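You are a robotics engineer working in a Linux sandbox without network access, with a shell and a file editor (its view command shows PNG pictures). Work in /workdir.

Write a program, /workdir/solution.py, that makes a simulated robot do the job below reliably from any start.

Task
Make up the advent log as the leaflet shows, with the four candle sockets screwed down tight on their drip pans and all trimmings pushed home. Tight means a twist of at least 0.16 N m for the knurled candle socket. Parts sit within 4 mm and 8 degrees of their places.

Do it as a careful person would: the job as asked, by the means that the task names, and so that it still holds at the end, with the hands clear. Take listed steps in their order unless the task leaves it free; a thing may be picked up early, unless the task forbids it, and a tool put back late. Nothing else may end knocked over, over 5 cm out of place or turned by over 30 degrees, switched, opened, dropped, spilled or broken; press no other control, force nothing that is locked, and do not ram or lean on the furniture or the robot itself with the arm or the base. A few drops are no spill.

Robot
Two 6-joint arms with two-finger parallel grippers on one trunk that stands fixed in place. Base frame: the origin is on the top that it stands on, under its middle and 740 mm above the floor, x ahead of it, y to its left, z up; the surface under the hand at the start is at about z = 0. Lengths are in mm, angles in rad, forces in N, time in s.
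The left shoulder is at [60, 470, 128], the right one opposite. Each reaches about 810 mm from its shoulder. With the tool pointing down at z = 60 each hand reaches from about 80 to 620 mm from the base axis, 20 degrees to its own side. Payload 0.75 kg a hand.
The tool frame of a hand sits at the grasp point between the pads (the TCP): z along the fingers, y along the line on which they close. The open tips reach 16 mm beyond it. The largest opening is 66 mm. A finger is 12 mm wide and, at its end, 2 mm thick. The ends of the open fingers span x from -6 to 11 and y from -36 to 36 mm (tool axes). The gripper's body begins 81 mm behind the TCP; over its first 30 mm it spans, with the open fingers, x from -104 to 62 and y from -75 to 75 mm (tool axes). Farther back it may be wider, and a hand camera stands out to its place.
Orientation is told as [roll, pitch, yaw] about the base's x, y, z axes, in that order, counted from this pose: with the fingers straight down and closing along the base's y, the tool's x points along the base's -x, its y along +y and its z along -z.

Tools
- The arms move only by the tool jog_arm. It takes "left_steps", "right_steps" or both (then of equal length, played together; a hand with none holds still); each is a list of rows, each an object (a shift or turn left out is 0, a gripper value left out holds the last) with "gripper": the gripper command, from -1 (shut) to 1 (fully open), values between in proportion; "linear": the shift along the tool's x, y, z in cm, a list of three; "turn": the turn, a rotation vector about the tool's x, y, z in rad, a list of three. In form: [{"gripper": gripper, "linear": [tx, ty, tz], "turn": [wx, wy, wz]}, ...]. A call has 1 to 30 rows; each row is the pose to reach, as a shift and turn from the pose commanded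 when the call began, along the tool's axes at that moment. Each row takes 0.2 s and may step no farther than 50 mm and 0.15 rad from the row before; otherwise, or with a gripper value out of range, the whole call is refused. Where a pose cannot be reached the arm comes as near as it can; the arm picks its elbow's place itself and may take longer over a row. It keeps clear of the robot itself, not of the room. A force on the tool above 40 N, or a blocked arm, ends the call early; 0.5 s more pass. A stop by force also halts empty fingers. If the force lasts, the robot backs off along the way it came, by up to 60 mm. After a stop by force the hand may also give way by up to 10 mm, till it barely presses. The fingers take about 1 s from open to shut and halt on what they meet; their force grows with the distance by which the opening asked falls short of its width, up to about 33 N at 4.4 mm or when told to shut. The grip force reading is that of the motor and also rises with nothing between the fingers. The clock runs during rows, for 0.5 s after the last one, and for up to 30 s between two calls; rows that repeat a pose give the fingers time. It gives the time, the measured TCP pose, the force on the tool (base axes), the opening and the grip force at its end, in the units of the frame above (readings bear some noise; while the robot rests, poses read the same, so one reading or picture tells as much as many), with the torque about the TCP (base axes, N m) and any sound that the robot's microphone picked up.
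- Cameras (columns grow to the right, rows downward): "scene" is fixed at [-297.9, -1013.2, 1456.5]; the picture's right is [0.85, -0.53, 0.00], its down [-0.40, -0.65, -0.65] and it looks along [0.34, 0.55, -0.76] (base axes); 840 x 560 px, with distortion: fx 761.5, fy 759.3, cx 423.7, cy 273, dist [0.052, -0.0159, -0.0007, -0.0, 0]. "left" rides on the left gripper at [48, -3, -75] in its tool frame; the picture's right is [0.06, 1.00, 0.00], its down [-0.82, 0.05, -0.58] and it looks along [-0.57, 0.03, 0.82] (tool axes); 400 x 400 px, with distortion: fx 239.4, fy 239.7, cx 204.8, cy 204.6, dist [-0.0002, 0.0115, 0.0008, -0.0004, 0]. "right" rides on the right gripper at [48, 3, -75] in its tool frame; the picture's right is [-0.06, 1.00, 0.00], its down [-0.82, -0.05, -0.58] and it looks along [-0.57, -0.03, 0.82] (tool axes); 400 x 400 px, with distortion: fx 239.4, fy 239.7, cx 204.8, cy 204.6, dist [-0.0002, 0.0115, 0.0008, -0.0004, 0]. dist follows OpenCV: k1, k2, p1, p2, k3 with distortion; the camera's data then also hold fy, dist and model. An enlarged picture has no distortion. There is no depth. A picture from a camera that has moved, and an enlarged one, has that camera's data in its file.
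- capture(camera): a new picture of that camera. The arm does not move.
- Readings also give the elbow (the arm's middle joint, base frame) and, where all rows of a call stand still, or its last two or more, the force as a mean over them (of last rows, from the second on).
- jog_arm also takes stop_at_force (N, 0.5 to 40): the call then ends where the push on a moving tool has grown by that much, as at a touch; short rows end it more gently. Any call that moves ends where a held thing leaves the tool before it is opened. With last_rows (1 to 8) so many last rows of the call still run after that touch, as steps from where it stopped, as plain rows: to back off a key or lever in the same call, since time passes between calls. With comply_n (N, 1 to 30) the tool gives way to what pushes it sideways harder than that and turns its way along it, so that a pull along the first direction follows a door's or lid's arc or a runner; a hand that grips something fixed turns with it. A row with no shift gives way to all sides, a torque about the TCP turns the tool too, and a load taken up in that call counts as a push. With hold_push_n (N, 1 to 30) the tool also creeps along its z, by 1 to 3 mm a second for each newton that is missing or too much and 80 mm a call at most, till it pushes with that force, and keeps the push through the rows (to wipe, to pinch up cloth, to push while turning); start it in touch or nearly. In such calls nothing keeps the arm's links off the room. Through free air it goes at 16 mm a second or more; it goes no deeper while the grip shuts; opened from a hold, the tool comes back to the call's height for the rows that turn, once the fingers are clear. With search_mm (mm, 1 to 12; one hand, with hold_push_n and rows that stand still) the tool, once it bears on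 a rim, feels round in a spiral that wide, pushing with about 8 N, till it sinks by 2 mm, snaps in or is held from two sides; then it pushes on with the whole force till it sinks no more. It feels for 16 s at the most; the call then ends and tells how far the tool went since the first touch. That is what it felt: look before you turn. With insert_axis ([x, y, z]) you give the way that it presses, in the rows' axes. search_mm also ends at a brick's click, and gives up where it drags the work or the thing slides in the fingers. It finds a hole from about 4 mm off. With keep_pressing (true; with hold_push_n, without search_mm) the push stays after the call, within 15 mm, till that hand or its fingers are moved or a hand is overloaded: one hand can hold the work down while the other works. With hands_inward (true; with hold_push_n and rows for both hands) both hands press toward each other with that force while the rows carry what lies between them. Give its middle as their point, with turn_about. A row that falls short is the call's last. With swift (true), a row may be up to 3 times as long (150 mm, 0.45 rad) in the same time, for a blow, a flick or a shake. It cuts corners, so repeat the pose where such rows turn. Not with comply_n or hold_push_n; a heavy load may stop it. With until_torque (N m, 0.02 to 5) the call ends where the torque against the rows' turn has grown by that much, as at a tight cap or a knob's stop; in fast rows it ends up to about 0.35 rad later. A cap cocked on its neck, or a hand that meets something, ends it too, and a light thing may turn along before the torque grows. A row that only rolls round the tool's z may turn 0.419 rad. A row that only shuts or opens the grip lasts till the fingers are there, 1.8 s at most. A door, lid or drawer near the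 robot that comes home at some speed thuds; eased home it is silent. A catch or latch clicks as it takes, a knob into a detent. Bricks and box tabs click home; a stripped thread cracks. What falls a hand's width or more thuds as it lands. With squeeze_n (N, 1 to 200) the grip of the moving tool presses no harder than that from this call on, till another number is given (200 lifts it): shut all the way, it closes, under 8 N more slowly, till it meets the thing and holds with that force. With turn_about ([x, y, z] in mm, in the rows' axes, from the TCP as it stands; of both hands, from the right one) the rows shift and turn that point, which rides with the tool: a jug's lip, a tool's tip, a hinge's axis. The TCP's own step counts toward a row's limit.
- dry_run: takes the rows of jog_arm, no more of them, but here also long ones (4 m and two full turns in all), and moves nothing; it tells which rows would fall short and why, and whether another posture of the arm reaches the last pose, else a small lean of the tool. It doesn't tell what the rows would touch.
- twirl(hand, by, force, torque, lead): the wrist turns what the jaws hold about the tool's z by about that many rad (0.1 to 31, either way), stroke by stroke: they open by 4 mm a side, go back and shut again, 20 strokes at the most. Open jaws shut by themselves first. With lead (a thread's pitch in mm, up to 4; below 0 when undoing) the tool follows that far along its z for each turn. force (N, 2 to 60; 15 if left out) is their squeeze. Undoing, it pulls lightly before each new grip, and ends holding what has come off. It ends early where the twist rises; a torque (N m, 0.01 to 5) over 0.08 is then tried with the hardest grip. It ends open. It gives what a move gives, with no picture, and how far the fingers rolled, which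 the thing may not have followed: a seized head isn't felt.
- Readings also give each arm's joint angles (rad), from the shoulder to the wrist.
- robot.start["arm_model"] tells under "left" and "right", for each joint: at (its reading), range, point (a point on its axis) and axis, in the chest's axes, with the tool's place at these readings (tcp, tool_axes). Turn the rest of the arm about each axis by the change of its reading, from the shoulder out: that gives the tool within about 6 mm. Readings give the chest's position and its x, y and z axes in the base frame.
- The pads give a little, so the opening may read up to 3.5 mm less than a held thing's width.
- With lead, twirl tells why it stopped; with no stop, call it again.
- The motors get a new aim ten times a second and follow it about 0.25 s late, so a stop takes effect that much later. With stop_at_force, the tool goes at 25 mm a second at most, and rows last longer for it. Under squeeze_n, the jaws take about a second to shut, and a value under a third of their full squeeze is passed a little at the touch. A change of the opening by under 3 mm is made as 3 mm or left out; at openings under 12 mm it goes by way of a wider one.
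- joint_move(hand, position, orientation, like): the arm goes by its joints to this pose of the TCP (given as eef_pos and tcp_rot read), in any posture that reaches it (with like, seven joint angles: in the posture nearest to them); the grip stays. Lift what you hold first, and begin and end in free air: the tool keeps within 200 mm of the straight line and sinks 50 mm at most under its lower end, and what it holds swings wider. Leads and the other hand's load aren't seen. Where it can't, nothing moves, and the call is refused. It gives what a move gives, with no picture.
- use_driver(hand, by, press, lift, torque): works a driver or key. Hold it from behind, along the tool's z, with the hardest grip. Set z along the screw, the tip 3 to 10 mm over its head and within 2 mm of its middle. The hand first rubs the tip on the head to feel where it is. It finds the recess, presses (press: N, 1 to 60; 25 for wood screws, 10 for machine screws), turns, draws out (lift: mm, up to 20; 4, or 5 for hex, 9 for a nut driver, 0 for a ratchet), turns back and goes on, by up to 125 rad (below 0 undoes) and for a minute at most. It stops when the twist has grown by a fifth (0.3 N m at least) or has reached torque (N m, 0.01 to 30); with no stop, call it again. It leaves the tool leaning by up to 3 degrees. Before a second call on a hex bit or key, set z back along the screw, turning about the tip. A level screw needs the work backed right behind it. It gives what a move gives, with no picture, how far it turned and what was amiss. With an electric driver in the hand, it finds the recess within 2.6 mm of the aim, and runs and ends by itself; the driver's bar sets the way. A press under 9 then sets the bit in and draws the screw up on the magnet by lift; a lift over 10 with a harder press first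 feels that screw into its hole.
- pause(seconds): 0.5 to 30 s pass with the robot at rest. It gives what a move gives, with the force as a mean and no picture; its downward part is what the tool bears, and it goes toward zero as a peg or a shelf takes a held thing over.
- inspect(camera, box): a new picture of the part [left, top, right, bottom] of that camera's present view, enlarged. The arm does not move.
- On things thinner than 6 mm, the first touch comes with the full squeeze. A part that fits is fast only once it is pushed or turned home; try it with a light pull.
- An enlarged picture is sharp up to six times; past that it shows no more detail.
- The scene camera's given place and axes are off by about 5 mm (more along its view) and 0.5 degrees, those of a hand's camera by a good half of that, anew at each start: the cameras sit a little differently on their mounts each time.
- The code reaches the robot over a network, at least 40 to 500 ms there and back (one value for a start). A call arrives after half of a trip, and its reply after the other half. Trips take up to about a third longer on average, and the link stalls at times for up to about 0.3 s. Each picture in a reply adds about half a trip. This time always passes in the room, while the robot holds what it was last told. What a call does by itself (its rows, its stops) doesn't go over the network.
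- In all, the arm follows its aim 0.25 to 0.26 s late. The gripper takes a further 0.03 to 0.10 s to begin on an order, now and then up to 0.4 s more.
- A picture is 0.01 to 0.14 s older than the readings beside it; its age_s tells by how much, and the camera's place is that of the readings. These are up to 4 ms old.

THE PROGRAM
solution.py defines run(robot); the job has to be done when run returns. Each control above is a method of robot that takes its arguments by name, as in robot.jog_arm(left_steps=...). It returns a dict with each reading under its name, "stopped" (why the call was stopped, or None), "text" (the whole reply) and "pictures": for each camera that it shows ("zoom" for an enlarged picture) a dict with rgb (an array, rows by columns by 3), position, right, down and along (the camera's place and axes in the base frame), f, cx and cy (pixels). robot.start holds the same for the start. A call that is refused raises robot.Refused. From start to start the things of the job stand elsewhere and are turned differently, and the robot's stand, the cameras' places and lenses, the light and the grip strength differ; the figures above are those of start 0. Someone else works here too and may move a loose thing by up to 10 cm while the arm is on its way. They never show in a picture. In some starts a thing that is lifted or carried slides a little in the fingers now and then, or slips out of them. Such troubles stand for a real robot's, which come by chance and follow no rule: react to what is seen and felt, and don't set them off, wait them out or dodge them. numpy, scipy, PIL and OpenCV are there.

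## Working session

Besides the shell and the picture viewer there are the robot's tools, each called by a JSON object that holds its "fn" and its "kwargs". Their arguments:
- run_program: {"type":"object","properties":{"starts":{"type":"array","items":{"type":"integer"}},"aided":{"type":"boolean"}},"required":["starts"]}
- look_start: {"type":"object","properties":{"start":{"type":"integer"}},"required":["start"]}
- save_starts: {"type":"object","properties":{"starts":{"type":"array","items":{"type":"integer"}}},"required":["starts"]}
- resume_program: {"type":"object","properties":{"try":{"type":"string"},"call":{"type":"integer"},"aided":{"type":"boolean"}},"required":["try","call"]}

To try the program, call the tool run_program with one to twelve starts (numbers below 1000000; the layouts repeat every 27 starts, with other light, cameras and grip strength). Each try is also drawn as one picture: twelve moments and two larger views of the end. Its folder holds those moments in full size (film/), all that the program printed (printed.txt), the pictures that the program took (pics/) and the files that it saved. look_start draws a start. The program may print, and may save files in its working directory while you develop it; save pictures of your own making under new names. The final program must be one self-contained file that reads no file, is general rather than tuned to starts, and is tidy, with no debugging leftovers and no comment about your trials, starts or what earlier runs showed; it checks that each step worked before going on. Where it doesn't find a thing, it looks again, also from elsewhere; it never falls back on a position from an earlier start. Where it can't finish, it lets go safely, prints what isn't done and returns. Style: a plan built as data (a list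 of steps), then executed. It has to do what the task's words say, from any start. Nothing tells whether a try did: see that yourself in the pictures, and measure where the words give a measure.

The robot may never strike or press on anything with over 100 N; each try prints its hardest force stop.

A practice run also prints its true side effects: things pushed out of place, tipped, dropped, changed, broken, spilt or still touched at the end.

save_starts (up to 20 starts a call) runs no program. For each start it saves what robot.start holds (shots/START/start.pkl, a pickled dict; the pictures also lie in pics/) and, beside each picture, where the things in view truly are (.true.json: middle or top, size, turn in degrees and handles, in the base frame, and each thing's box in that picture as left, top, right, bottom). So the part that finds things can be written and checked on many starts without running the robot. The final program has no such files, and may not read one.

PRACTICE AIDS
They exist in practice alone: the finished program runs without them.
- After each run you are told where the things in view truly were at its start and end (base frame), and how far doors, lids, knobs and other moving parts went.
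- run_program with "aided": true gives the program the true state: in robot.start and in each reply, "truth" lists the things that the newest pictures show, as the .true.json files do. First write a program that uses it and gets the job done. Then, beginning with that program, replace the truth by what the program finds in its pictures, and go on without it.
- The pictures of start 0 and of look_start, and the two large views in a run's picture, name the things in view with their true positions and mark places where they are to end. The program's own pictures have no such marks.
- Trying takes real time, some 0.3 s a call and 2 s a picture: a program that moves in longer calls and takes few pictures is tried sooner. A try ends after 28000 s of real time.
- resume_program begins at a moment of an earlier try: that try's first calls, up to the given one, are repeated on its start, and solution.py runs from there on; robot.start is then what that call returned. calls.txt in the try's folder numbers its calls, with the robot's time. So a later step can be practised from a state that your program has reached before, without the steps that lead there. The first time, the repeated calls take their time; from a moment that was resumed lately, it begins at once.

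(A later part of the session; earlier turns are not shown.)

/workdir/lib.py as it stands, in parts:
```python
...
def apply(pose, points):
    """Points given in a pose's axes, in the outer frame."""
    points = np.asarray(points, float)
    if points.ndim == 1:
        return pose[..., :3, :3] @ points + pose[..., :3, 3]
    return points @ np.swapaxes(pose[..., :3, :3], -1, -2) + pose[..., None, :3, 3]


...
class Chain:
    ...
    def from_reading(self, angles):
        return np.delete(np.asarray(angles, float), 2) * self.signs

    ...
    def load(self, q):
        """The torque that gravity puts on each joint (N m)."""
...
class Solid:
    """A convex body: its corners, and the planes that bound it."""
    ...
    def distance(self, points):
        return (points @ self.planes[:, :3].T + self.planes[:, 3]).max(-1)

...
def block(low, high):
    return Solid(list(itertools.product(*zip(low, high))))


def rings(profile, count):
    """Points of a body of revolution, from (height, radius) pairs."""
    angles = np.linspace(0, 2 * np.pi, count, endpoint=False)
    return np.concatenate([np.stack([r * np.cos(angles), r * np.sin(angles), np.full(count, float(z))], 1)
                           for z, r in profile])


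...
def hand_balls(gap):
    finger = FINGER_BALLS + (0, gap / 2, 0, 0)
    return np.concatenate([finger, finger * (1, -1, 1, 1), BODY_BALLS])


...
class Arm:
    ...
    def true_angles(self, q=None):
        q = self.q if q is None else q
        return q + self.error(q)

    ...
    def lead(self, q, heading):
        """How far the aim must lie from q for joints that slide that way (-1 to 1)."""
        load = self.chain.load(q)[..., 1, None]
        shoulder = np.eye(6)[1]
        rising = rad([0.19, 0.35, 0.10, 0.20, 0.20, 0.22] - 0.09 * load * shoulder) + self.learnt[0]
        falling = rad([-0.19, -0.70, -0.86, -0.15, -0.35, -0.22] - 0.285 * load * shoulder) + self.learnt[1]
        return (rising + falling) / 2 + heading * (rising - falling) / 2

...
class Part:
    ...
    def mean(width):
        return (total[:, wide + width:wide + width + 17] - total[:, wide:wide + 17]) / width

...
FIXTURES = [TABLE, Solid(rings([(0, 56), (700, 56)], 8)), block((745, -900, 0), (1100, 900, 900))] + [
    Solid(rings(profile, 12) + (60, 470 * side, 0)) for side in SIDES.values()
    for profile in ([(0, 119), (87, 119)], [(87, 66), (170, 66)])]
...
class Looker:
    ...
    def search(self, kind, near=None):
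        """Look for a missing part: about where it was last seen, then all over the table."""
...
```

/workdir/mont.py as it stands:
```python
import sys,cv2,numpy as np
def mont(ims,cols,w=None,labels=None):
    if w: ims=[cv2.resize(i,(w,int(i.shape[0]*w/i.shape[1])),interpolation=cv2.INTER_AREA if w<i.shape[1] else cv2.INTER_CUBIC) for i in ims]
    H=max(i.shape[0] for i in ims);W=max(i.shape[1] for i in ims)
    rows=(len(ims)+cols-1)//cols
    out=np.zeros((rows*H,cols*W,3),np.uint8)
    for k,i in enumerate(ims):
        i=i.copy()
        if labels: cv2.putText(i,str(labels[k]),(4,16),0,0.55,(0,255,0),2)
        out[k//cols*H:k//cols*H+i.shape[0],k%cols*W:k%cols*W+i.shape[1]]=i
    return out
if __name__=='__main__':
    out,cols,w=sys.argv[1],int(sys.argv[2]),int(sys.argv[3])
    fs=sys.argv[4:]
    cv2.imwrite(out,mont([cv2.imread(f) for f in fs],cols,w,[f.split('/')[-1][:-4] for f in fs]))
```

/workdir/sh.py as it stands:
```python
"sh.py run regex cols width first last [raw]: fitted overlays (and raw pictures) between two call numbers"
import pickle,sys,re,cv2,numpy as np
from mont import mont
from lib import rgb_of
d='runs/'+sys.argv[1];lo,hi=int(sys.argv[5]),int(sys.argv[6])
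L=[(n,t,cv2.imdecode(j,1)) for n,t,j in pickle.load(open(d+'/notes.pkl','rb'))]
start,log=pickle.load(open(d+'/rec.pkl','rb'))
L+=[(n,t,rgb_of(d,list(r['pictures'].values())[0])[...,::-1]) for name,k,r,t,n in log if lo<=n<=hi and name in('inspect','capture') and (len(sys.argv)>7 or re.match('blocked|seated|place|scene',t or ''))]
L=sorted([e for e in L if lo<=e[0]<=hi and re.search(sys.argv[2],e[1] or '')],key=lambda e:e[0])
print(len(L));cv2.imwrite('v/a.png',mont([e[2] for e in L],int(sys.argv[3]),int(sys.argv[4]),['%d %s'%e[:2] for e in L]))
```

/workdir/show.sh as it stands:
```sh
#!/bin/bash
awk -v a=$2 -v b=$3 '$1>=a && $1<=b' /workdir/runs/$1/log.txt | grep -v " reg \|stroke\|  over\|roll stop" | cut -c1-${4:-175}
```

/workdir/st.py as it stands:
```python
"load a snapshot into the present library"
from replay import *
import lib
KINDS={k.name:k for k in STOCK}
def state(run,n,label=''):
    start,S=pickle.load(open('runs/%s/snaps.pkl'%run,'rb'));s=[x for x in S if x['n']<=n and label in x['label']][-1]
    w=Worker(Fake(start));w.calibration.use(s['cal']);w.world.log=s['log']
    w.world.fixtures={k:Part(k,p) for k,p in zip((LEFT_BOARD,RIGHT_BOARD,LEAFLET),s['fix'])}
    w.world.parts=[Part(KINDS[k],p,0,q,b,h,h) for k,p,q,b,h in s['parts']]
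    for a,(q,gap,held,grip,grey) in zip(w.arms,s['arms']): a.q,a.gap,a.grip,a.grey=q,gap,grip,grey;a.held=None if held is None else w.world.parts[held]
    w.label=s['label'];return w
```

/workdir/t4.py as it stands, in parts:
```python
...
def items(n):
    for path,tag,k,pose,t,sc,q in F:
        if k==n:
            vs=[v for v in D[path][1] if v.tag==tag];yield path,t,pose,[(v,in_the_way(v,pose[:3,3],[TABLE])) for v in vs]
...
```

{"fn": "run_program", "kwargs": {"starts": [76,78], "aided": true}}

```text
start 76: the program ran to its end; ended at 10385 s after 6655 calls; force stops 7, the hardest at 51 N; side effects: none; picture: runs/028_start76/film.png
truly, at the start (base frame, mm): brass drip pan middle [262.0, 289.0, 24.0], turned -90.0 degrees; red advent candle middle [262.0, 413.0, 56.0], turned -90.0 degrees; brass drip pan middle [330.0, 289.0, 24.0], turned -90.0 degrees; red advent candle middle [330.0, 413.0, 56.0], turned -90.0 degrees; brass drip pan middle [230.0, 98.0, 6.0], turned 53.0 degrees; red advent candle middle [398.0, 413.0, 56.0], turned -90.0 degrees; brass drip pan middle [530.0, 279.0, 6.0], turned 156.0 degrees; red advent candle middle [466.0, 413.0, 56.0], turned -90.0 degrees; mini fir tree middle [494.0, -199.0, 14.0], turned -46.0 degrees; mini fir tree middle [560.0, -286.0, 16.0], turned 18.0 degrees; gold star pick middle [603.0, -335.0, 7.0], turned -108.0 degrees; pine cone pick middle [330.0, -275.0, 40.0], turned -90.0 degrees; pine cone pick middle [480.0, -64.0, 23.0], turned -177.0 degrees; pink bauble pick middle [170.0, -63.0, 11.0], turned -3.0 degrees; pink bauble pick middle [330.0, -355.0, 35.0], turned -90.0 degrees; poinsettia pick middle [213.0, -325.0, 25.0], turned 131.0 degrees
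truly, at the end (base frame, mm): brass drip pan middle [370.0, 121.0, 42.0], turned -162.0 degrees; red advent candle middle [502.0, 244.0, 51.0], turned 164.0 degrees; brass drip pan middle [282.0, 71.0, 42.0], turned -8.0 degrees; red advent candle middle [507.0, 64.0, 11.0], turned -171.0 degrees; brass drip pan middle [195.0, 21.0, 42.0], turned -31.0 degrees; red advent candle middle [449.0, -9.0, 11.0], turned -5.0 degrees; brass drip pan middle [456.0, 170.0, 41.0], turned -129.0 degrees; red advent candle middle [84.0, -167.0, 11.0], turned -160.0 degrees; mini fir tree middle [434.0, 107.0, 66.0], turned -45.0 degrees; mini fir tree middle [260.0, 8.0, 66.0], turned 44.0 degrees; gold star pick middle [172.0, 173.0, 7.0], turned 120.0 degrees; pine cone pick middle [210.0, 96.0, 52.0], turned -137.0 degrees; pine cone pick middle [384.0, 195.0, 52.0], turned 74.0 degrees; pink bauble pick middle [521.0, 107.0, 17.0], turned 124.0 degrees; pink bauble pick middle [386.0, -29.0, 11.0], turned 25.0 degrees; poinsettia pick middle [297.0, 146.0, 43.0], turned 68.0 degrees
lay the drip pans over the studs 425s ok
screw the sockets down tight 1384s ok
push the trimmings home 5203s LEFT [('bauble', -50, -178)]
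stand the candles in the sockets 10380s LEFT [('candle', np.float64(6.7), np.float64(-150.0)), ('candle', np.float64(6.7), np.float64(-50.0)), ('candle', np.float64(6.7), np.float64(50.0)), ('candle', np.float64(6.7), np.float64(150.0))]
calls 6655 troubles 16
real 13272 s, cpu 780, 676 MB

start 78: the program ran to its end; ended at 2314 s after 1457 calls; force stops 1, the hardest at 40 N; side effects: none; picture: runs/028_start78/film.png
truly, at the start (base frame, mm): brass drip pan middle [276.0, 290.0, 24.0], turned -87.0 degrees; red advent candle middle [269.0, 414.0, 56.0], turned -87.0 degrees; brass drip pan middle [163.0, 179.0, 6.0], turned -56.0 degrees; red advent candle middle [337.0, 417.0, 56.0], turned -87.0 degrees; brass drip pan middle [372.0, 276.0, 24.0], turned -169.0 degrees; red advent candle middle [405.0, 421.0, 56.0], turned -87.0 degrees; brass drip pan middle [506.0, 285.0, 24.0], turned 113.0 degrees; red advent candle middle [473.0, 425.0, 56.0], turned -87.0 degrees; mini fir tree middle [594.0, -305.0, 14.0], turned 45.0 degrees; mini fir tree middle [398.0, -275.0, 54.0], turned -90.0 degrees; gold star pick middle [563.0, -351.0, 7.0], turned 100.0 degrees; pine cone pick middle [334.0, -213.0, 28.0], turned -81.0 degrees; pine cone pick middle [492.0, -108.0, 34.0], turned 78.0 degrees; pink bauble pick middle [193.0, -317.0, 11.0], turned -33.0 degrees; poinsettia pick middle [262.0, -355.0, 31.0], turned -90.0 degrees; knurled candle socket middle [241.0, 168.0, 14.0], turned -160.0 degrees
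truly, at the end (base frame, mm): brass drip pan middle [378.0, 59.0, 42.0], turned -99.0 degrees; red advent candle middle [378.0, 58.0, 104.0], turned -132.0 degrees; brass drip pan middle [379.0, -41.0, 42.0], turned 159.0 degrees; red advent candle middle [380.0, -142.0, 104.0], turned 114.0 degrees; brass drip pan middle [380.0, -142.0, 42.0], turned 149.0 degrees; red advent candle middle [379.0, -42.0, 104.0], turned -133.0 degrees; brass drip pan middle [377.0, 158.0, 42.0], turned 81.0 degrees; red advent candle middle [377.0, 158.0, 104.0], turned -131.0 degrees; mini fir tree middle [423.0, -91.0, 66.0], turned 150.0 degrees; mini fir tree middle [421.0, 109.0, 66.0], turned 124.0 degrees; gold star pick middle [422.0, 9.0, 64.0], turned -90.0 degrees; pine cone pick middle [320.0, 108.0, 52.0], turned -137.0 degrees; pine cone pick middle [322.0, -93.0, 52.0], turned 93.0 degrees; pink bauble pick middle [319.0, 185.0, 47.0], turned 27.0 degrees; pink bauble pick middle [323.0, -171.0, 47.0], turned -68.0 degrees; poinsettia pick middle [321.0, 7.0, 43.0], turned -69.0 degrees
lay the drip pans over the studs 434s ok
screw the sockets down tight 1269s ok
push the trimmings home 1984s ok
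stand the candles in the sockets 2306s ok
calls 1457 troubles 0
real 3252 s, cpu 116, 346 MB
```

```bash
cd /workdir; grep -E 'JOB|TROUBLE|LOG MOVED|NO HOP|new stance|UNSEEN|stroke [lr]' runs/028_start76/log.txt | cut -c1-140 | head -60; python3 - <<'E'
import pickle,numpy as np
start,log=pickle.load(open('/workdir/runs/028_start76/rec.pkl','rb'))
S=pickle.load(open('/workdir/runs/028_start76/snaps.pkl','rb'))[1]
last=None
for s in S:
    L=s['log'];v=np.r_[L[:2,3],np.degrees(np.arctan2(L[1,0],L[0,0]))]
    if last is None or np.abs(v-last).max()>3: print(s['label'][:60],v.round(1));last=v
E
```

```text
90 118s JOB drip pan 6.7 -150.0
140 224s JOB drip pan 6.7 -50.0
180 288s JOB drip pan 6.7 50.0
223 356s JOB drip pan 6.7 150.0
266 425s JOB socket 6.7 -150.0
369 636s JOB socket 6.7 -50.0
487 855s JOB socket 6.7 50.0
499 872s  TROUBLE the fingers cannot get to the socket
513 895s  TROUBLE the fingers cannot get to the socket
528 918s  TROUBLE the fingers cannot get to the socket
542 942s  TROUBLE the fingers cannot get to the socket
676 1185s JOB socket 6.7 150.0
776 1384s JOB pine cone -50 100
878 1559s JOB tree 50 100
968 1706s JOB star 50 0
1055 1855s JOB tree 50 -100
1118 1960s JOB bauble -50 178
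1195 2081s JOB poinsettia -50 0
1243 2160s JOB pine cone -50 -100
1288 2228s JOB bauble -50 -178
1465 2576s  TROUBLE the right arm stopped in row 13 (right hand): the force on the tool passed its limit at 40 N (the readings are from afte
1503 2641s   new stance [-1.1  0.7  1.7 -0.8 -0.7  0.6]
1749 3312s  TROUBLE the bauble finds no way in
1803 3418s  TROUBLE the right arm stopped in row 22 (right hand): the force on the tool passed its limit at 40 N (the readings are from afte
1840 3481s   new stance [-0.8  0.8  0.8  0.   1.3  0.1]
1996 3725s   new stance None
1996 3725s  TROUBLE the bauble sits too askew in the fingers
2033 3783s   new stance [-1.1  0.8  1.1  1.1  1.  -1.6]
2270 4468s  TROUBLE the bauble finds no way in
2288 4502s  TROUBLE the bauble is not where it was
2304 4524s JOB bauble -50 -178
2460 4766s  hop stroke right [-92.8 -37.3  -0.4]
2535 4905s  TROUBLE the right arm finds no place to look from
2608 5003s   new stance None
2608 5003s  TROUBLE the bauble sits too askew in the fingers
2625 5033s  TROUBLE the bauble is not where it was
2629 5042s JOB bauble -50 -178
2637 5053s  TROUBLE the bauble is not where it was
2732 5203s  NO HOP
2732 5203s JOB candle 6.7 -150.0
3007 5633s JOB candle 6.7 -50.0
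3382 6139s  TROUBLE the left arm finds no place to look from
3382 6139s JOB candle 6.7 50.0
3664 6519s JOB candle 6.7 150.0
4020 6970s JOB candle 6.7 -150.0
4327 7384s JOB candle 6.7 -50.0
4536 7649s JOB candle 6.7 50.0
4779 7960s  TROUBLE the right arm finds no place to look from
4780 7964s JOB candle 6.7 150.0
5134 8418s JOB candle 6.7 -150.0
5588 9006s JOB candle 6.7 -50.0
6142 9720s JOB candle 6.7 50.0
6495 10173s JOB candle 6.7 150.0
90 118s JOB drip pan 6.7 -150.0 [382.5   4.4  -0.6]
1227 2131s   observe poinsettia [336.4   4.4  71.5] t2 q0.25 [386.1   7.   -0.6]
1275 2208s   observe pine cone [334.7 -92.1  75.5] t2 q0.26  [382.5   2.4  -0.6]
1321 2279s   observe bauble [ 332.  -172.4   71.6] t1 q0.42  [384.5  41.3  -0.6]
1330 2293s   observe bauble [ 332.4 -171.1   90.1] t0 q0.46  [411.5  57.6  -0.6]
1375 2382s   observe bauble [ 362.5 -120.4   88.5] t19 q0.50 [430.   54.3  -0.6]
1424 2484s   observe bauble [ 381.2 -125.    88. ] t32 q0.39 [442.6  95.3  -0.6]
1432 2493s   observe bauble [ 381.2 -126.4   87.2] t30 q0.47 [460.6 108.3  -0.6]
1503 2641s   observe bauble [409.2 -71.2  97.7] t47 q0.23 fo [471.  151.3  -0.6]
1623 2952s   observe bauble [422.8 -27.3 102.8] t2 q0.22 foo [485.2 182.8  -0.6]
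1687 3138s   observe bauble [423.1  -7.4 105.2] t5 q0.40 foo [491.6 185.2  -0.6]
1748 3310s   observe bauble [436.6  -2.7 103.2] t3 q0.39 foo [508.5 186.1  -0.6]
1840 3481s   observe bauble [455.7  14.7  83.7] t42 q0.50 fo [516.2 194.   -0.6]
1972 3684s   observe bauble [462.2  18.   64.6] t3 q0.48 foo [529.  176.9  -0.6]
1979 3698s   observe bauble [459.9  19.   80.8] t1 q0.52 foo [514.9 201.7  -0.6]
1988 3711s   observe bauble [462.6  27.2  61.4] t2 q0.48 foo [530.2 177.   -0.6]
2046 3805s   observe bauble [478.2  -0.2 153.7] t0 q0.51 foo [521.2 161.   -0.6]
2086 3936s   observe bauble [469.9 -18.8 127.9] t0 q0.44 foo [535.6 171.6  -0.6]
2147 4117s   observe bauble [482.3  -6.2 126.9] t1 q0.47 foo [523.7 166.2  -0.6]
2269 4464s   observe bauble [472.1 -11.8 127.6] t1 q0.38 foo [522.2 163.   -0.6]
2329 4562s   observe bauble [468.6 -19.3  94.3] t2 q0.46 foo [531.3 187.2  -0.6]
2335 4571s   observe bauble [479.6  13.7  72.7] t2 q0.54 foo [531.4 179.5  -0.6]
2343 4581s   observe bauble [477.3  -1.2  94.1] t2 q0.47 foo [531.8 189.9  -0.6]
2364 4617s   observe bauble [478.9  10.8  72.6] t1 q0.49 foo [510.7 164.8  -0.6]
2386 4651s   observe bauble [457.  -17.1  76.4] t6 q0.33 foo [528.2 180.6  -0.6]
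2395 4664s   observe bauble [454.3 -11.6  77.3] t1 q0.37 foo [537.6 172.6  -0.6]
2404 4676s   observe bauble [484.  -10.7  94.3] t0 q0.47 foo [532.5 182.4  -0.6]
2412 4686s   observe bauble [480.6  11.5  75.8] t2 q0.48 foo [522.6 181.4  -0.6]
2420 4698s   observe bauble [471.3   4.4  85.5] t2 q0.35 foo [509.5 192.7  -0.6]
2438 4730s   observe bauble [456.9  14.1  70.4] t2 q0.50 foo [509.9 187.   -0.6]
2688 5133s   observe bauble [456.5   7.9  66.6] t1 q0.50 foo [501.7 184.9  -0.6]
```

```bash
cd /workdir && ./show.sh 028_start76 1260 1345 | grep -v ' over ' | cut -c1-170; python3 sh.py 028_start76 'observe' 3 400 1270 1335
```

```text
1266 2194s   observe pine cone [335.8 -92.2 100.3] t0 q0.26 foot change [-0.2  0.4  3.4] axis change 0.4 at [ 1.9  2.4 18.2]
1268 2199s   probe [ 0.3  0.3 -4.7] F [0.8 0.5 3.2] gap 35.3
1269 2201s   deeper [  0.2   0.1 -10. ] F [1.3 1.5 3.8] gap 35.3
1275 2208s   observe pine cone [334.7 -92.1  75.5] t2 q0.26 foot change [0.4 0.5 3.2] axis change 2.6 at [ 2.2  3.2 -6.6]
1275 2208s   sits [-2.4  0.7 -5.4] 2.7
1276 2210s   press 8 [2.4 3.5 5.3] F [11.3 16.   4.8] gap 35.3 
1277 2211s   press 8.0 [2.5 3.6 5. ] F [ 7.9 11.5  9.8] gap 35.3 
1278 2213s   press 15.0 [2.5 3.5 4.5] F [ 7.8 11.8 11.2] gap 35.3 
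1279 2214s   press 22.0 [2.7 3.8 4.2] F [ 8.6 12.1 17.6] gap 35.3 
1280 2216s   press 29.0 [2.2 3.8 3.6] F [13.8 17.9 30.2] gap 35.5 
1288 2228s  sight pine cone [331.6 -97.1  64.1] t0 q0.29 -> pine cone [332.3 -94.3  64.3] t0 q0.33
1288 2228s  home? [0.7 2.8 0.1] tilt 0.0
1288 2228s JOB bauble -50 -178
1292 2233s  sight bauble [ 331.5 -359.7   49.4] t0 q0.50 -> bauble [ 332.2 -359.4   50.5] t0 q0.50
1292 2233s  hop right pitch 0 w 30 cost 0.1+0.1 [ 330.8 -175.1   18.2] 0.0 final
1296 2238s   pre [-0.4 -0.4 -0.4] q 0.57 bias 0.0
1300 2244s   grip miss [ 0.5 -0.2  0.9] gap 27.9 of 29.6 F [3.1 0.2 1.1]
1301 2247s   lifted [ 0.5 -0.2 25.9] gap 27.9 F [ 0.7  0.3 -6.3]
1310 2259s   observe bauble [ 331.2 -174.6   93.4] t0 q0.47 foot change [-0.8  0.4 -0.7] axis change 0.4 at [-1.7 -2.1 14.1]
1314 2269s   probe [-0.3  0.3 -4.7] F [0.2 1.3 4.4] gap 27.9
1315 2270s   deeper [-0.2  0.3 -9.5] F [0.5 0.9 3.6] gap 27.9
1321 2279s   observe bauble [ 332.  -172.4   71.6] t1 q0.42 foot change [ 0.1 -1.3  1.7] axis change 1.3 at [ -0.3 -36.9  -7.6]
1330 2293s   observe bauble [ 332.4 -171.1   90.1] t0 q0.46 foot change [-0.3  0.9 -1.5] axis change 1.3 at [-27.3 -51.   10.9]
1332 2301s   probe [2.2 2.3 0.2] F [ 3.9  3.5 15.5] gap 27.9
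1336 2310s   probe [ 4.7  2.3 -0. ] F [ 2.9  4.4 14.5] gap 27.9
1342 2323s   probe [-0.6  1.8 -0.5] F [ 4.   4.9 13.6] gap 27.9
8
```

View /workdir/v/a.png

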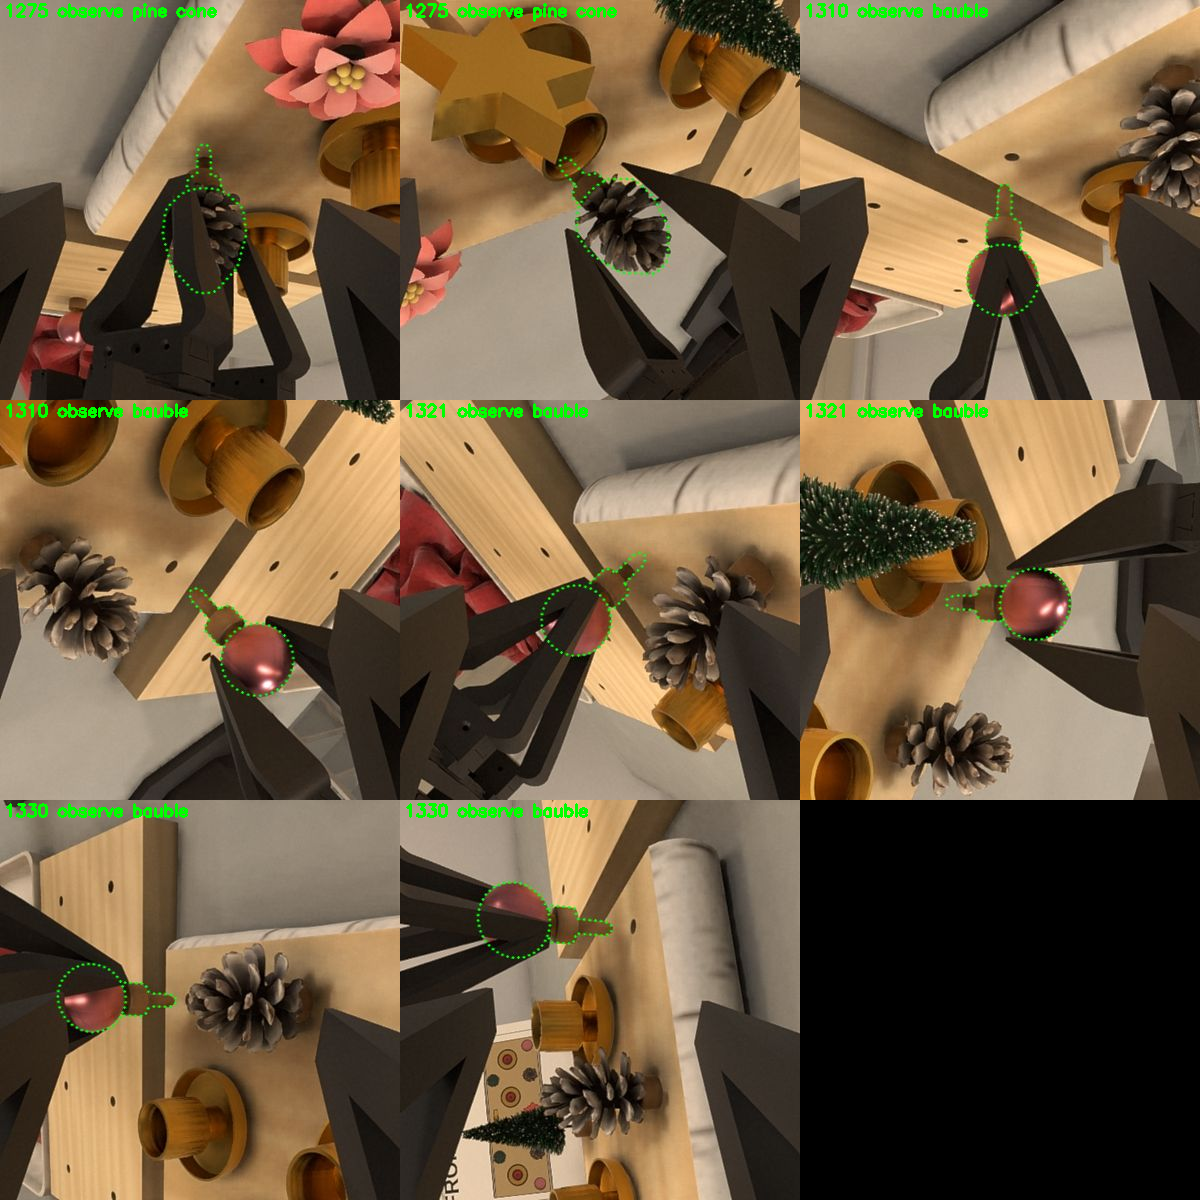

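```bash
cd /workdir && ./show.sh 028_start76 487 570 | grep -E 'hop|TROUBLE|grip' | cut -c1-140; cat > y2.py <<'E'
from st import *
import re
np.set_printoptions(precision=1,suppress=True,linewidth=170)
start,log=pickle.load(open('runs/028_start76/rec.pkl','rb'))
w=state('028_start76',500);a=w.arms[0]
for name,k,r,tag,n in log:
    if 487<n<565 and isinstance(r,dict) and name=='jog_arm' and tag.startswith('pick') and len(k.get('left_steps',[]))>2:
        q=a.chain.from_reading(r['left_joint angles']);gap=r['left_finger_gap']
        out=[]
        for qq,ch in ((q+a.lead(q,0),a.told),(a.true_angles(q),a.chain)):
            tool=ch.tool(qq);b=hand_balls(gap);P=apply(tool,b[:,:3]);d=FIXTURES[3].distance(P)-b[:,3];i=d.argmin()
            out.append('%.1f ball %s at %s'%(d[i],b[i],P[i]-(60,470,0)))
        m=re.search(r'row \d+: [^;]*; short by [\d.]+',r['text'])
        print(n,np.round(q,2).tolist(),*out,m and m.group(0)[-13:])
E
python3 y2.py
```

```text
493 862s  hop left pitch -82 w 27 cost 0.3+0.3 [329.3  80.   35.8] 0.0 
499 872s  TROUBLE the fingers cannot get to the socket
507 885s  hop left pitch 60 w 27 cost 0.9+0.4 [329.3  80.   35.8] 0.0 
513 895s  TROUBLE the fingers cannot get to the socket
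522 908s  hop left pitch -68 w 27 cost 1.0+0.4 [329.3  80.   35.8] 0.0 
528 918s  TROUBLE the fingers cannot get to the socket
536 931s  hop left pitch -82 w 27 cost 1.2+0.4 [329.3  80.   35.8] 0.0 
542 942s  TROUBLE the fingers cannot get to the socket
551 954s  hop left pitch 82 w 16 cost 0.4+0.1 [240.   44.4   0. ] 1.5707963267948966 
559 967s   grip miss [ 0.3  0.7 -0.7] gap 16.0 of 16.2 F [-0.3  0.2  0. ]
496 [-0.87, -0.37, 2.48, 0.22, 1.25, 1.67] 21.3 ball [-10.  -28.1 -16.9   5.8] at [115.2 -85.7 107. ] 23.5 ball [-15.3 -32.  -37.2   8.7] at [108.3 -97.  119.2] None
498 [-0.85, -0.29, 2.57, 0.25, 1.08, 1.66] 8.8 ball [-18.9 -34.4 -50.7  10.5] at [104.4 -85.4 101.7] 11.4 ball [-22.2 -35.8 -65.5  11. ] at [100.2 -94.1 109.1] None
499 [-0.84, -0.26, 2.59, 0.26, 1.04, 1.65] 8.5 ball [-18.9 -34.4 -50.7  10.5] at [105.4 -84.   92.9] 11.0 ball [-22.2 -35.8 -65.5  11. ] at [101.1 -92.6 100.3]  short by 5.0
502 [-0.92, -0.4, 2.38, 0.22, 1.39, 1.66] 28.2 ball [ -2.5 -29.6  12.    1.8] at [121.4 -83.5 114.8] 31.4 ball [ -6.4 -32.5  -3.3   3.9] at [116.4 -96.1 121. ] None
510 [-1.32, -0.32, 2.56, 0.51, 1.3, -2.03] 13.4 ball [ 13.3  27.3 -26.    7.1] at [  90.5 -101.1  101.9] 9.7 ball [ 14.8  29.4 -37.2   8.7] at [  80.2 -108.4  102.7] None
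512 [-1.26, -0.26, 2.63, 0.56, 1.17, -2.04] 6.2 ball [ 16.6  31.9 -50.7  10.5] at [ 87.2 -99.1  95.9] 3.8 ball [ 17.2  33.2 -65.5  11. ] at [  77.  -106.4  101.3]  short by 8.0
513 [-1.26, -0.26, 2.63, 0.56, 1.17, -2.05] 6.5 ball [ 16.6  31.9 -50.7  10.5] at [ 87.4 -99.2  95.6] 4.0 ball [ 17.2  33.2 -65.5  11. ] at [  77.2 -106.6  100.9]  short by 4.0
516 [-1.48, -0.37, 2.32, 0.41, 1.63, -2.03] 56.6 ball [ 7.4 26.9 14.4  1.8] at [  79.2 -115.8  145.3] 46.3 ball [ 7.4 26.9 14.4  1.8] at [  74.5 -122.8  135.1] None
525 [-1.22, -0.35, 2.54, 0.43, 1.28, 1.24] 14.4 ball [-12.4 -27.3 -26.    7.1] at [ 93.5 -99.5 106.2] 12.0 ball [-15.3 -29.4 -37.2   8.7] at [  83.8 -108.1  107.5] None
527 [-1.16, -0.28, 2.61, 0.47, 1.14, 1.23] 5.6 ball [-18.9 -31.9 -50.7  10.5] at [ 87.  -98.4  97.2] 4.6 ball [-22.2 -33.2 -65.5  11. ] at [  76.6 -107.2  102.6]  short by 4.0
528 [-1.16, -0.28, 2.62, 0.47, 1.14, 1.23] 5.3 ball [-18.9 -31.9 -50.7  10.5] at [ 87.2 -97.8  96.8] 4.3 ball [-22.2 -33.2 -65.5  11. ] at [  76.8 -106.6  102.3]  short by 4.0
531 [-1.37, -0.4, 2.32, 0.36, 1.6, 1.21] 56.7 ball [ -1.4 -26.9  14.4   1.8] at [  89.1 -108.4  145.5] 46.7 ball [ -1.4 -26.9  14.4   1.8] at [  85.5 -116.7  135.4] None
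539 [-0.88, -0.36, 2.49, 0.23, 1.25, 1.66] 19.0 ball [-12.4 -29.8 -26.    7.1] at [111.  -86.1 113.2] 20.8 ball [-15.3 -32.  -37.2   8.7] at [107.2 -95.2 116.5] None
541 [-0.84, -0.29, 2.58, 0.26, 1.08, 1.66] 7.3 ball [-18.9 -34.4 -50.7  10.5] at [104.9 -82.9 101.1] 10.4 ball [-22.2 -35.8 -65.5  11. ] at [100.7 -91.6 108.4] None
542 [-0.83, -0.27, 2.59, 0.26, 1.04, 1.66] 6.5 ball [-18.9 -34.4 -50.7  10.5] at [105.9 -80.7  93.1] 9.2 ball [-22.2 -35.8 -65.5  11. ] at [101.6 -89.4 100.4]  short by 6.0
545 [-0.89, -0.41, 2.39, 0.23, 1.4, 1.67] 26.0 ball [ -1.4 -29.4  14.4   1.8] at [124.9 -74.7 114.8] 29.4 ball [ -5.1 -31.5   1.8   3.2] at [121.  -87.6 118.1] None
554 [-0.66, -0.54, 2.57, 0.18, 1.13, -1.25] 19.0 ball [ 12.1  22.6 -16.9   5.8] at [127.3 -64.8 104.3] 19.4 ball [ 13.3  24.4 -26.    7.1] at [127.  -72.8 107.7] None
556 [-0.64, -0.44, 2.66, 0.2, 0.94, -1.27] 7.6 ball [ 16.6  29.  -50.7  10.5] at [120.8 -63.3  98.8] 10.0 ball [ 17.2  30.4 -65.5  11. ] at [119.9 -69.1 108. ] None
557 [-0.61, -0.36, 2.69, 0.22, 0.82, -1.28] 8.1 ball [ 17.2  30.4 -65.5  11. ] at [122.  -62.5  91.6] 10.7 ball [  2.   45.  -88.   13.2] at [127.7 -48.9 110.9] None
560 [-0.61, -0.44, 2.65, 0.2, 0.95, -1.25] 14.9 ball [ 16.6  21.6 -50.7  10.5] at [127.2 -67.5 101.6] 15.2 ball [ 17.2  23.  -65.5  11. ] at [126.3 -73.4 111.2] None
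561 [-0.62, -0.55, 2.56, 0.18, 1.13, -1.22] 23.8 ball [ 13.3  17.  -26.    7.1] at [133.1 -67.2 116.8] 26.9 ball [ 14.8  19.2 -37.2   8.7] at [132.  -74.6 122.6] None
564 [-1.17, 0.49, 1.58, 0.04, 1.0, -0.05] 284.4 ball [ 52.   0. -85.  11.] at [ 163.2 -381.1  114.9] 288.4 ball [ 52.   0. -85.  11.] at [ 162.7 -385.3  101.8] None
```

```bash
cd /workdir && cat > y2.py <<'E'
from st import *
import glob
np.set_printoptions(precision=1,suppress=True,linewidth=170)
w=state('027_start51',1000);A={a.name:a for a in w.arms}
bad=[];good=[]
for f in sorted(glob.glob('runs/027_*/rec.pkl')+glob.glob('runs/021_*/rec.pkl')+glob.glob('runs/028_*/rec.pkl')):
    start,log=pickle.load(open(f,'rb'))
    for name,k,r,tag,n in log:
        if isinstance(r,dict) and name=='jog_arm':
            for s,a in A.items():
                if len(k.get(s+'_steps',[]))>1:
                    q=a.chain.from_reading(r[s+'_joint angles'])
                    if q[2]>2.3:
                        b=hand_balls(r[s+'_finger_gap']);P=(apply(a.told.tool(q+a.lead(q,0)),b[:,:3])-(60,470*a.side,0))*(1,a.side,1)
                        (bad if 'would meet' in r['text'] else good).append(np.c_[P,b[:,3]])
bad,good=np.array(bad),np.array(good);pickle.dump((bad,good),open('self2.pkl','wb'));print(len(bad),len(good))
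for name,S in [('cyl119',Solid(rings([(0,119),(87,119)],12)))]+[('box%d/%d'%(h,z),block((-200,-h,0),(h,h,z))) for h in (98,102,106) for z in (82,87,92)]:
    c=[(S.distance(D[...,:3])-D[...,3]).min(1) for D in (bad,good)]
    print(name,'bad',np.percentile(c[0],[0,10,50,90,100]),'good',np.sort(c[1])[[0,3,6,10,20]])
E
python3 y2.py
```

```text
56 790
cyl119 bad [-8.2 -2.3  1.9  6.7  8.5] good [-7.9  0.6  1.7  3.   5.3]
box98/82 bad [-9.  -5.6  3.9 12.6 17.8] good [-13.5  -8.5  -4.6  -2.8   0.4]
box98/87 bad [-10.8  -7.7   1.2  10.1  17.8] good [-13.5  -8.5  -4.6  -3.3  -0.7]
box98/92 bad [-11.7 -10.8  -2.9   6.5  15.7] good [-13.5 -10.   -7.2  -4.3  -2.6]
box102/82 bad [-9.4 -8.9  1.  10.4 16.8] good [-17.5 -10.8  -6.9  -6.6  -2.1]
box102/87 bad [-13.   -9.7  -0.1   8.1  13.8] good [-17.5 -12.5  -8.6  -6.8  -3.6]
box102/92 bad [-15.5 -11.7  -3.8   5.6  13.8] good [-17.5 -12.5  -8.6  -7.3  -4.7]
box106/82 bad [-13.4 -11.6  -1.8   8.4  13.6] good [-21.4 -14.6 -10.8  -8.7  -5.2]
box106/87 bad [-14.1 -13.3  -3.    5.9  11.8] good [-21.5 -14.8 -11.6 -10.6  -6.2]
box106/92 bad [-17.  -14.5  -4.6   3.6   9.8] good [-21.5 -16.5 -12.6 -10.8  -7.7]
```

```bash
cd /workdir && cat > y3.py <<'E'
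from lib import *
bad,good=pickle.load(open('self2.pkl','rb'));R=[]
def d(D,cx,r,h,rounded):
    a,b=np.hypot(D[...,0]-cx,D[...,1])-r,D[...,2]-h
    return ((np.where((a>0)&(b>0),np.hypot(a,b),np.maximum(a,b)) if rounded else np.maximum(a,b))-D[...,3]).min(1)
for cx,r,h in itertools.product(range(-40,11,10),range(100,165,3),range(70,110,3)):
    b,g=d(bad,cx,r,h,0),d(good,cx,r,h,0)
    R.append((np.abs(b).mean()+np.maximum(-g,0).sum()/len(b),cx,r,h,np.percentile(b,[0,10,50,90,100]),np.sort(g)[[0,3,6,10,20]]))
for x in sorted(R,key=lambda x:x[0])[:6]+sorted([x for x in R if x[1]==0],key=lambda x:x[0])[:2]: print('%.2f'%x[0],*x[1:])
E
python3 y3.py
```

```text
3.00 -10 127 88 [-13.8  -5.3   0.4   2.7   5.2] [-13.1  -1.6   0.8   1.8   3.1]
3.17 10 112 88 [-10.8  -4.2   0.3   3.4   9.4] [-6.3 -1.9 -0.3  1.3  3.5]
3.21 0 118 88 [-11.1  -3.3   1.1   4.6   7.3] [-10.7  -0.5   1.3   2.    4.4]
3.24 0 121 88 [-13.8  -5.3  -0.3   2.5   5.8] [-13.1  -3.3  -1.1   0.3   2.4]
3.25 -10 127 85 [-10.8  -3.9   1.4   4.4   5.3] [-10.1  -0.3   1.7   2.6   4.3]
3.54 0 121 85 [-10.8  -4.6   1.3   4.4   5.8] [-10.1  -1.3   0.1   1.5   3.2]
3.21 0 118 88 [-11.1  -3.3   1.1   4.6   7.3] [-10.7  -0.5   1.3   2.    4.4]
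3.24 0 121 88 [-13.8  -5.3  -0.3   2.5   5.8] [-13.1  -3.3  -1.1   0.3   2.4]
```

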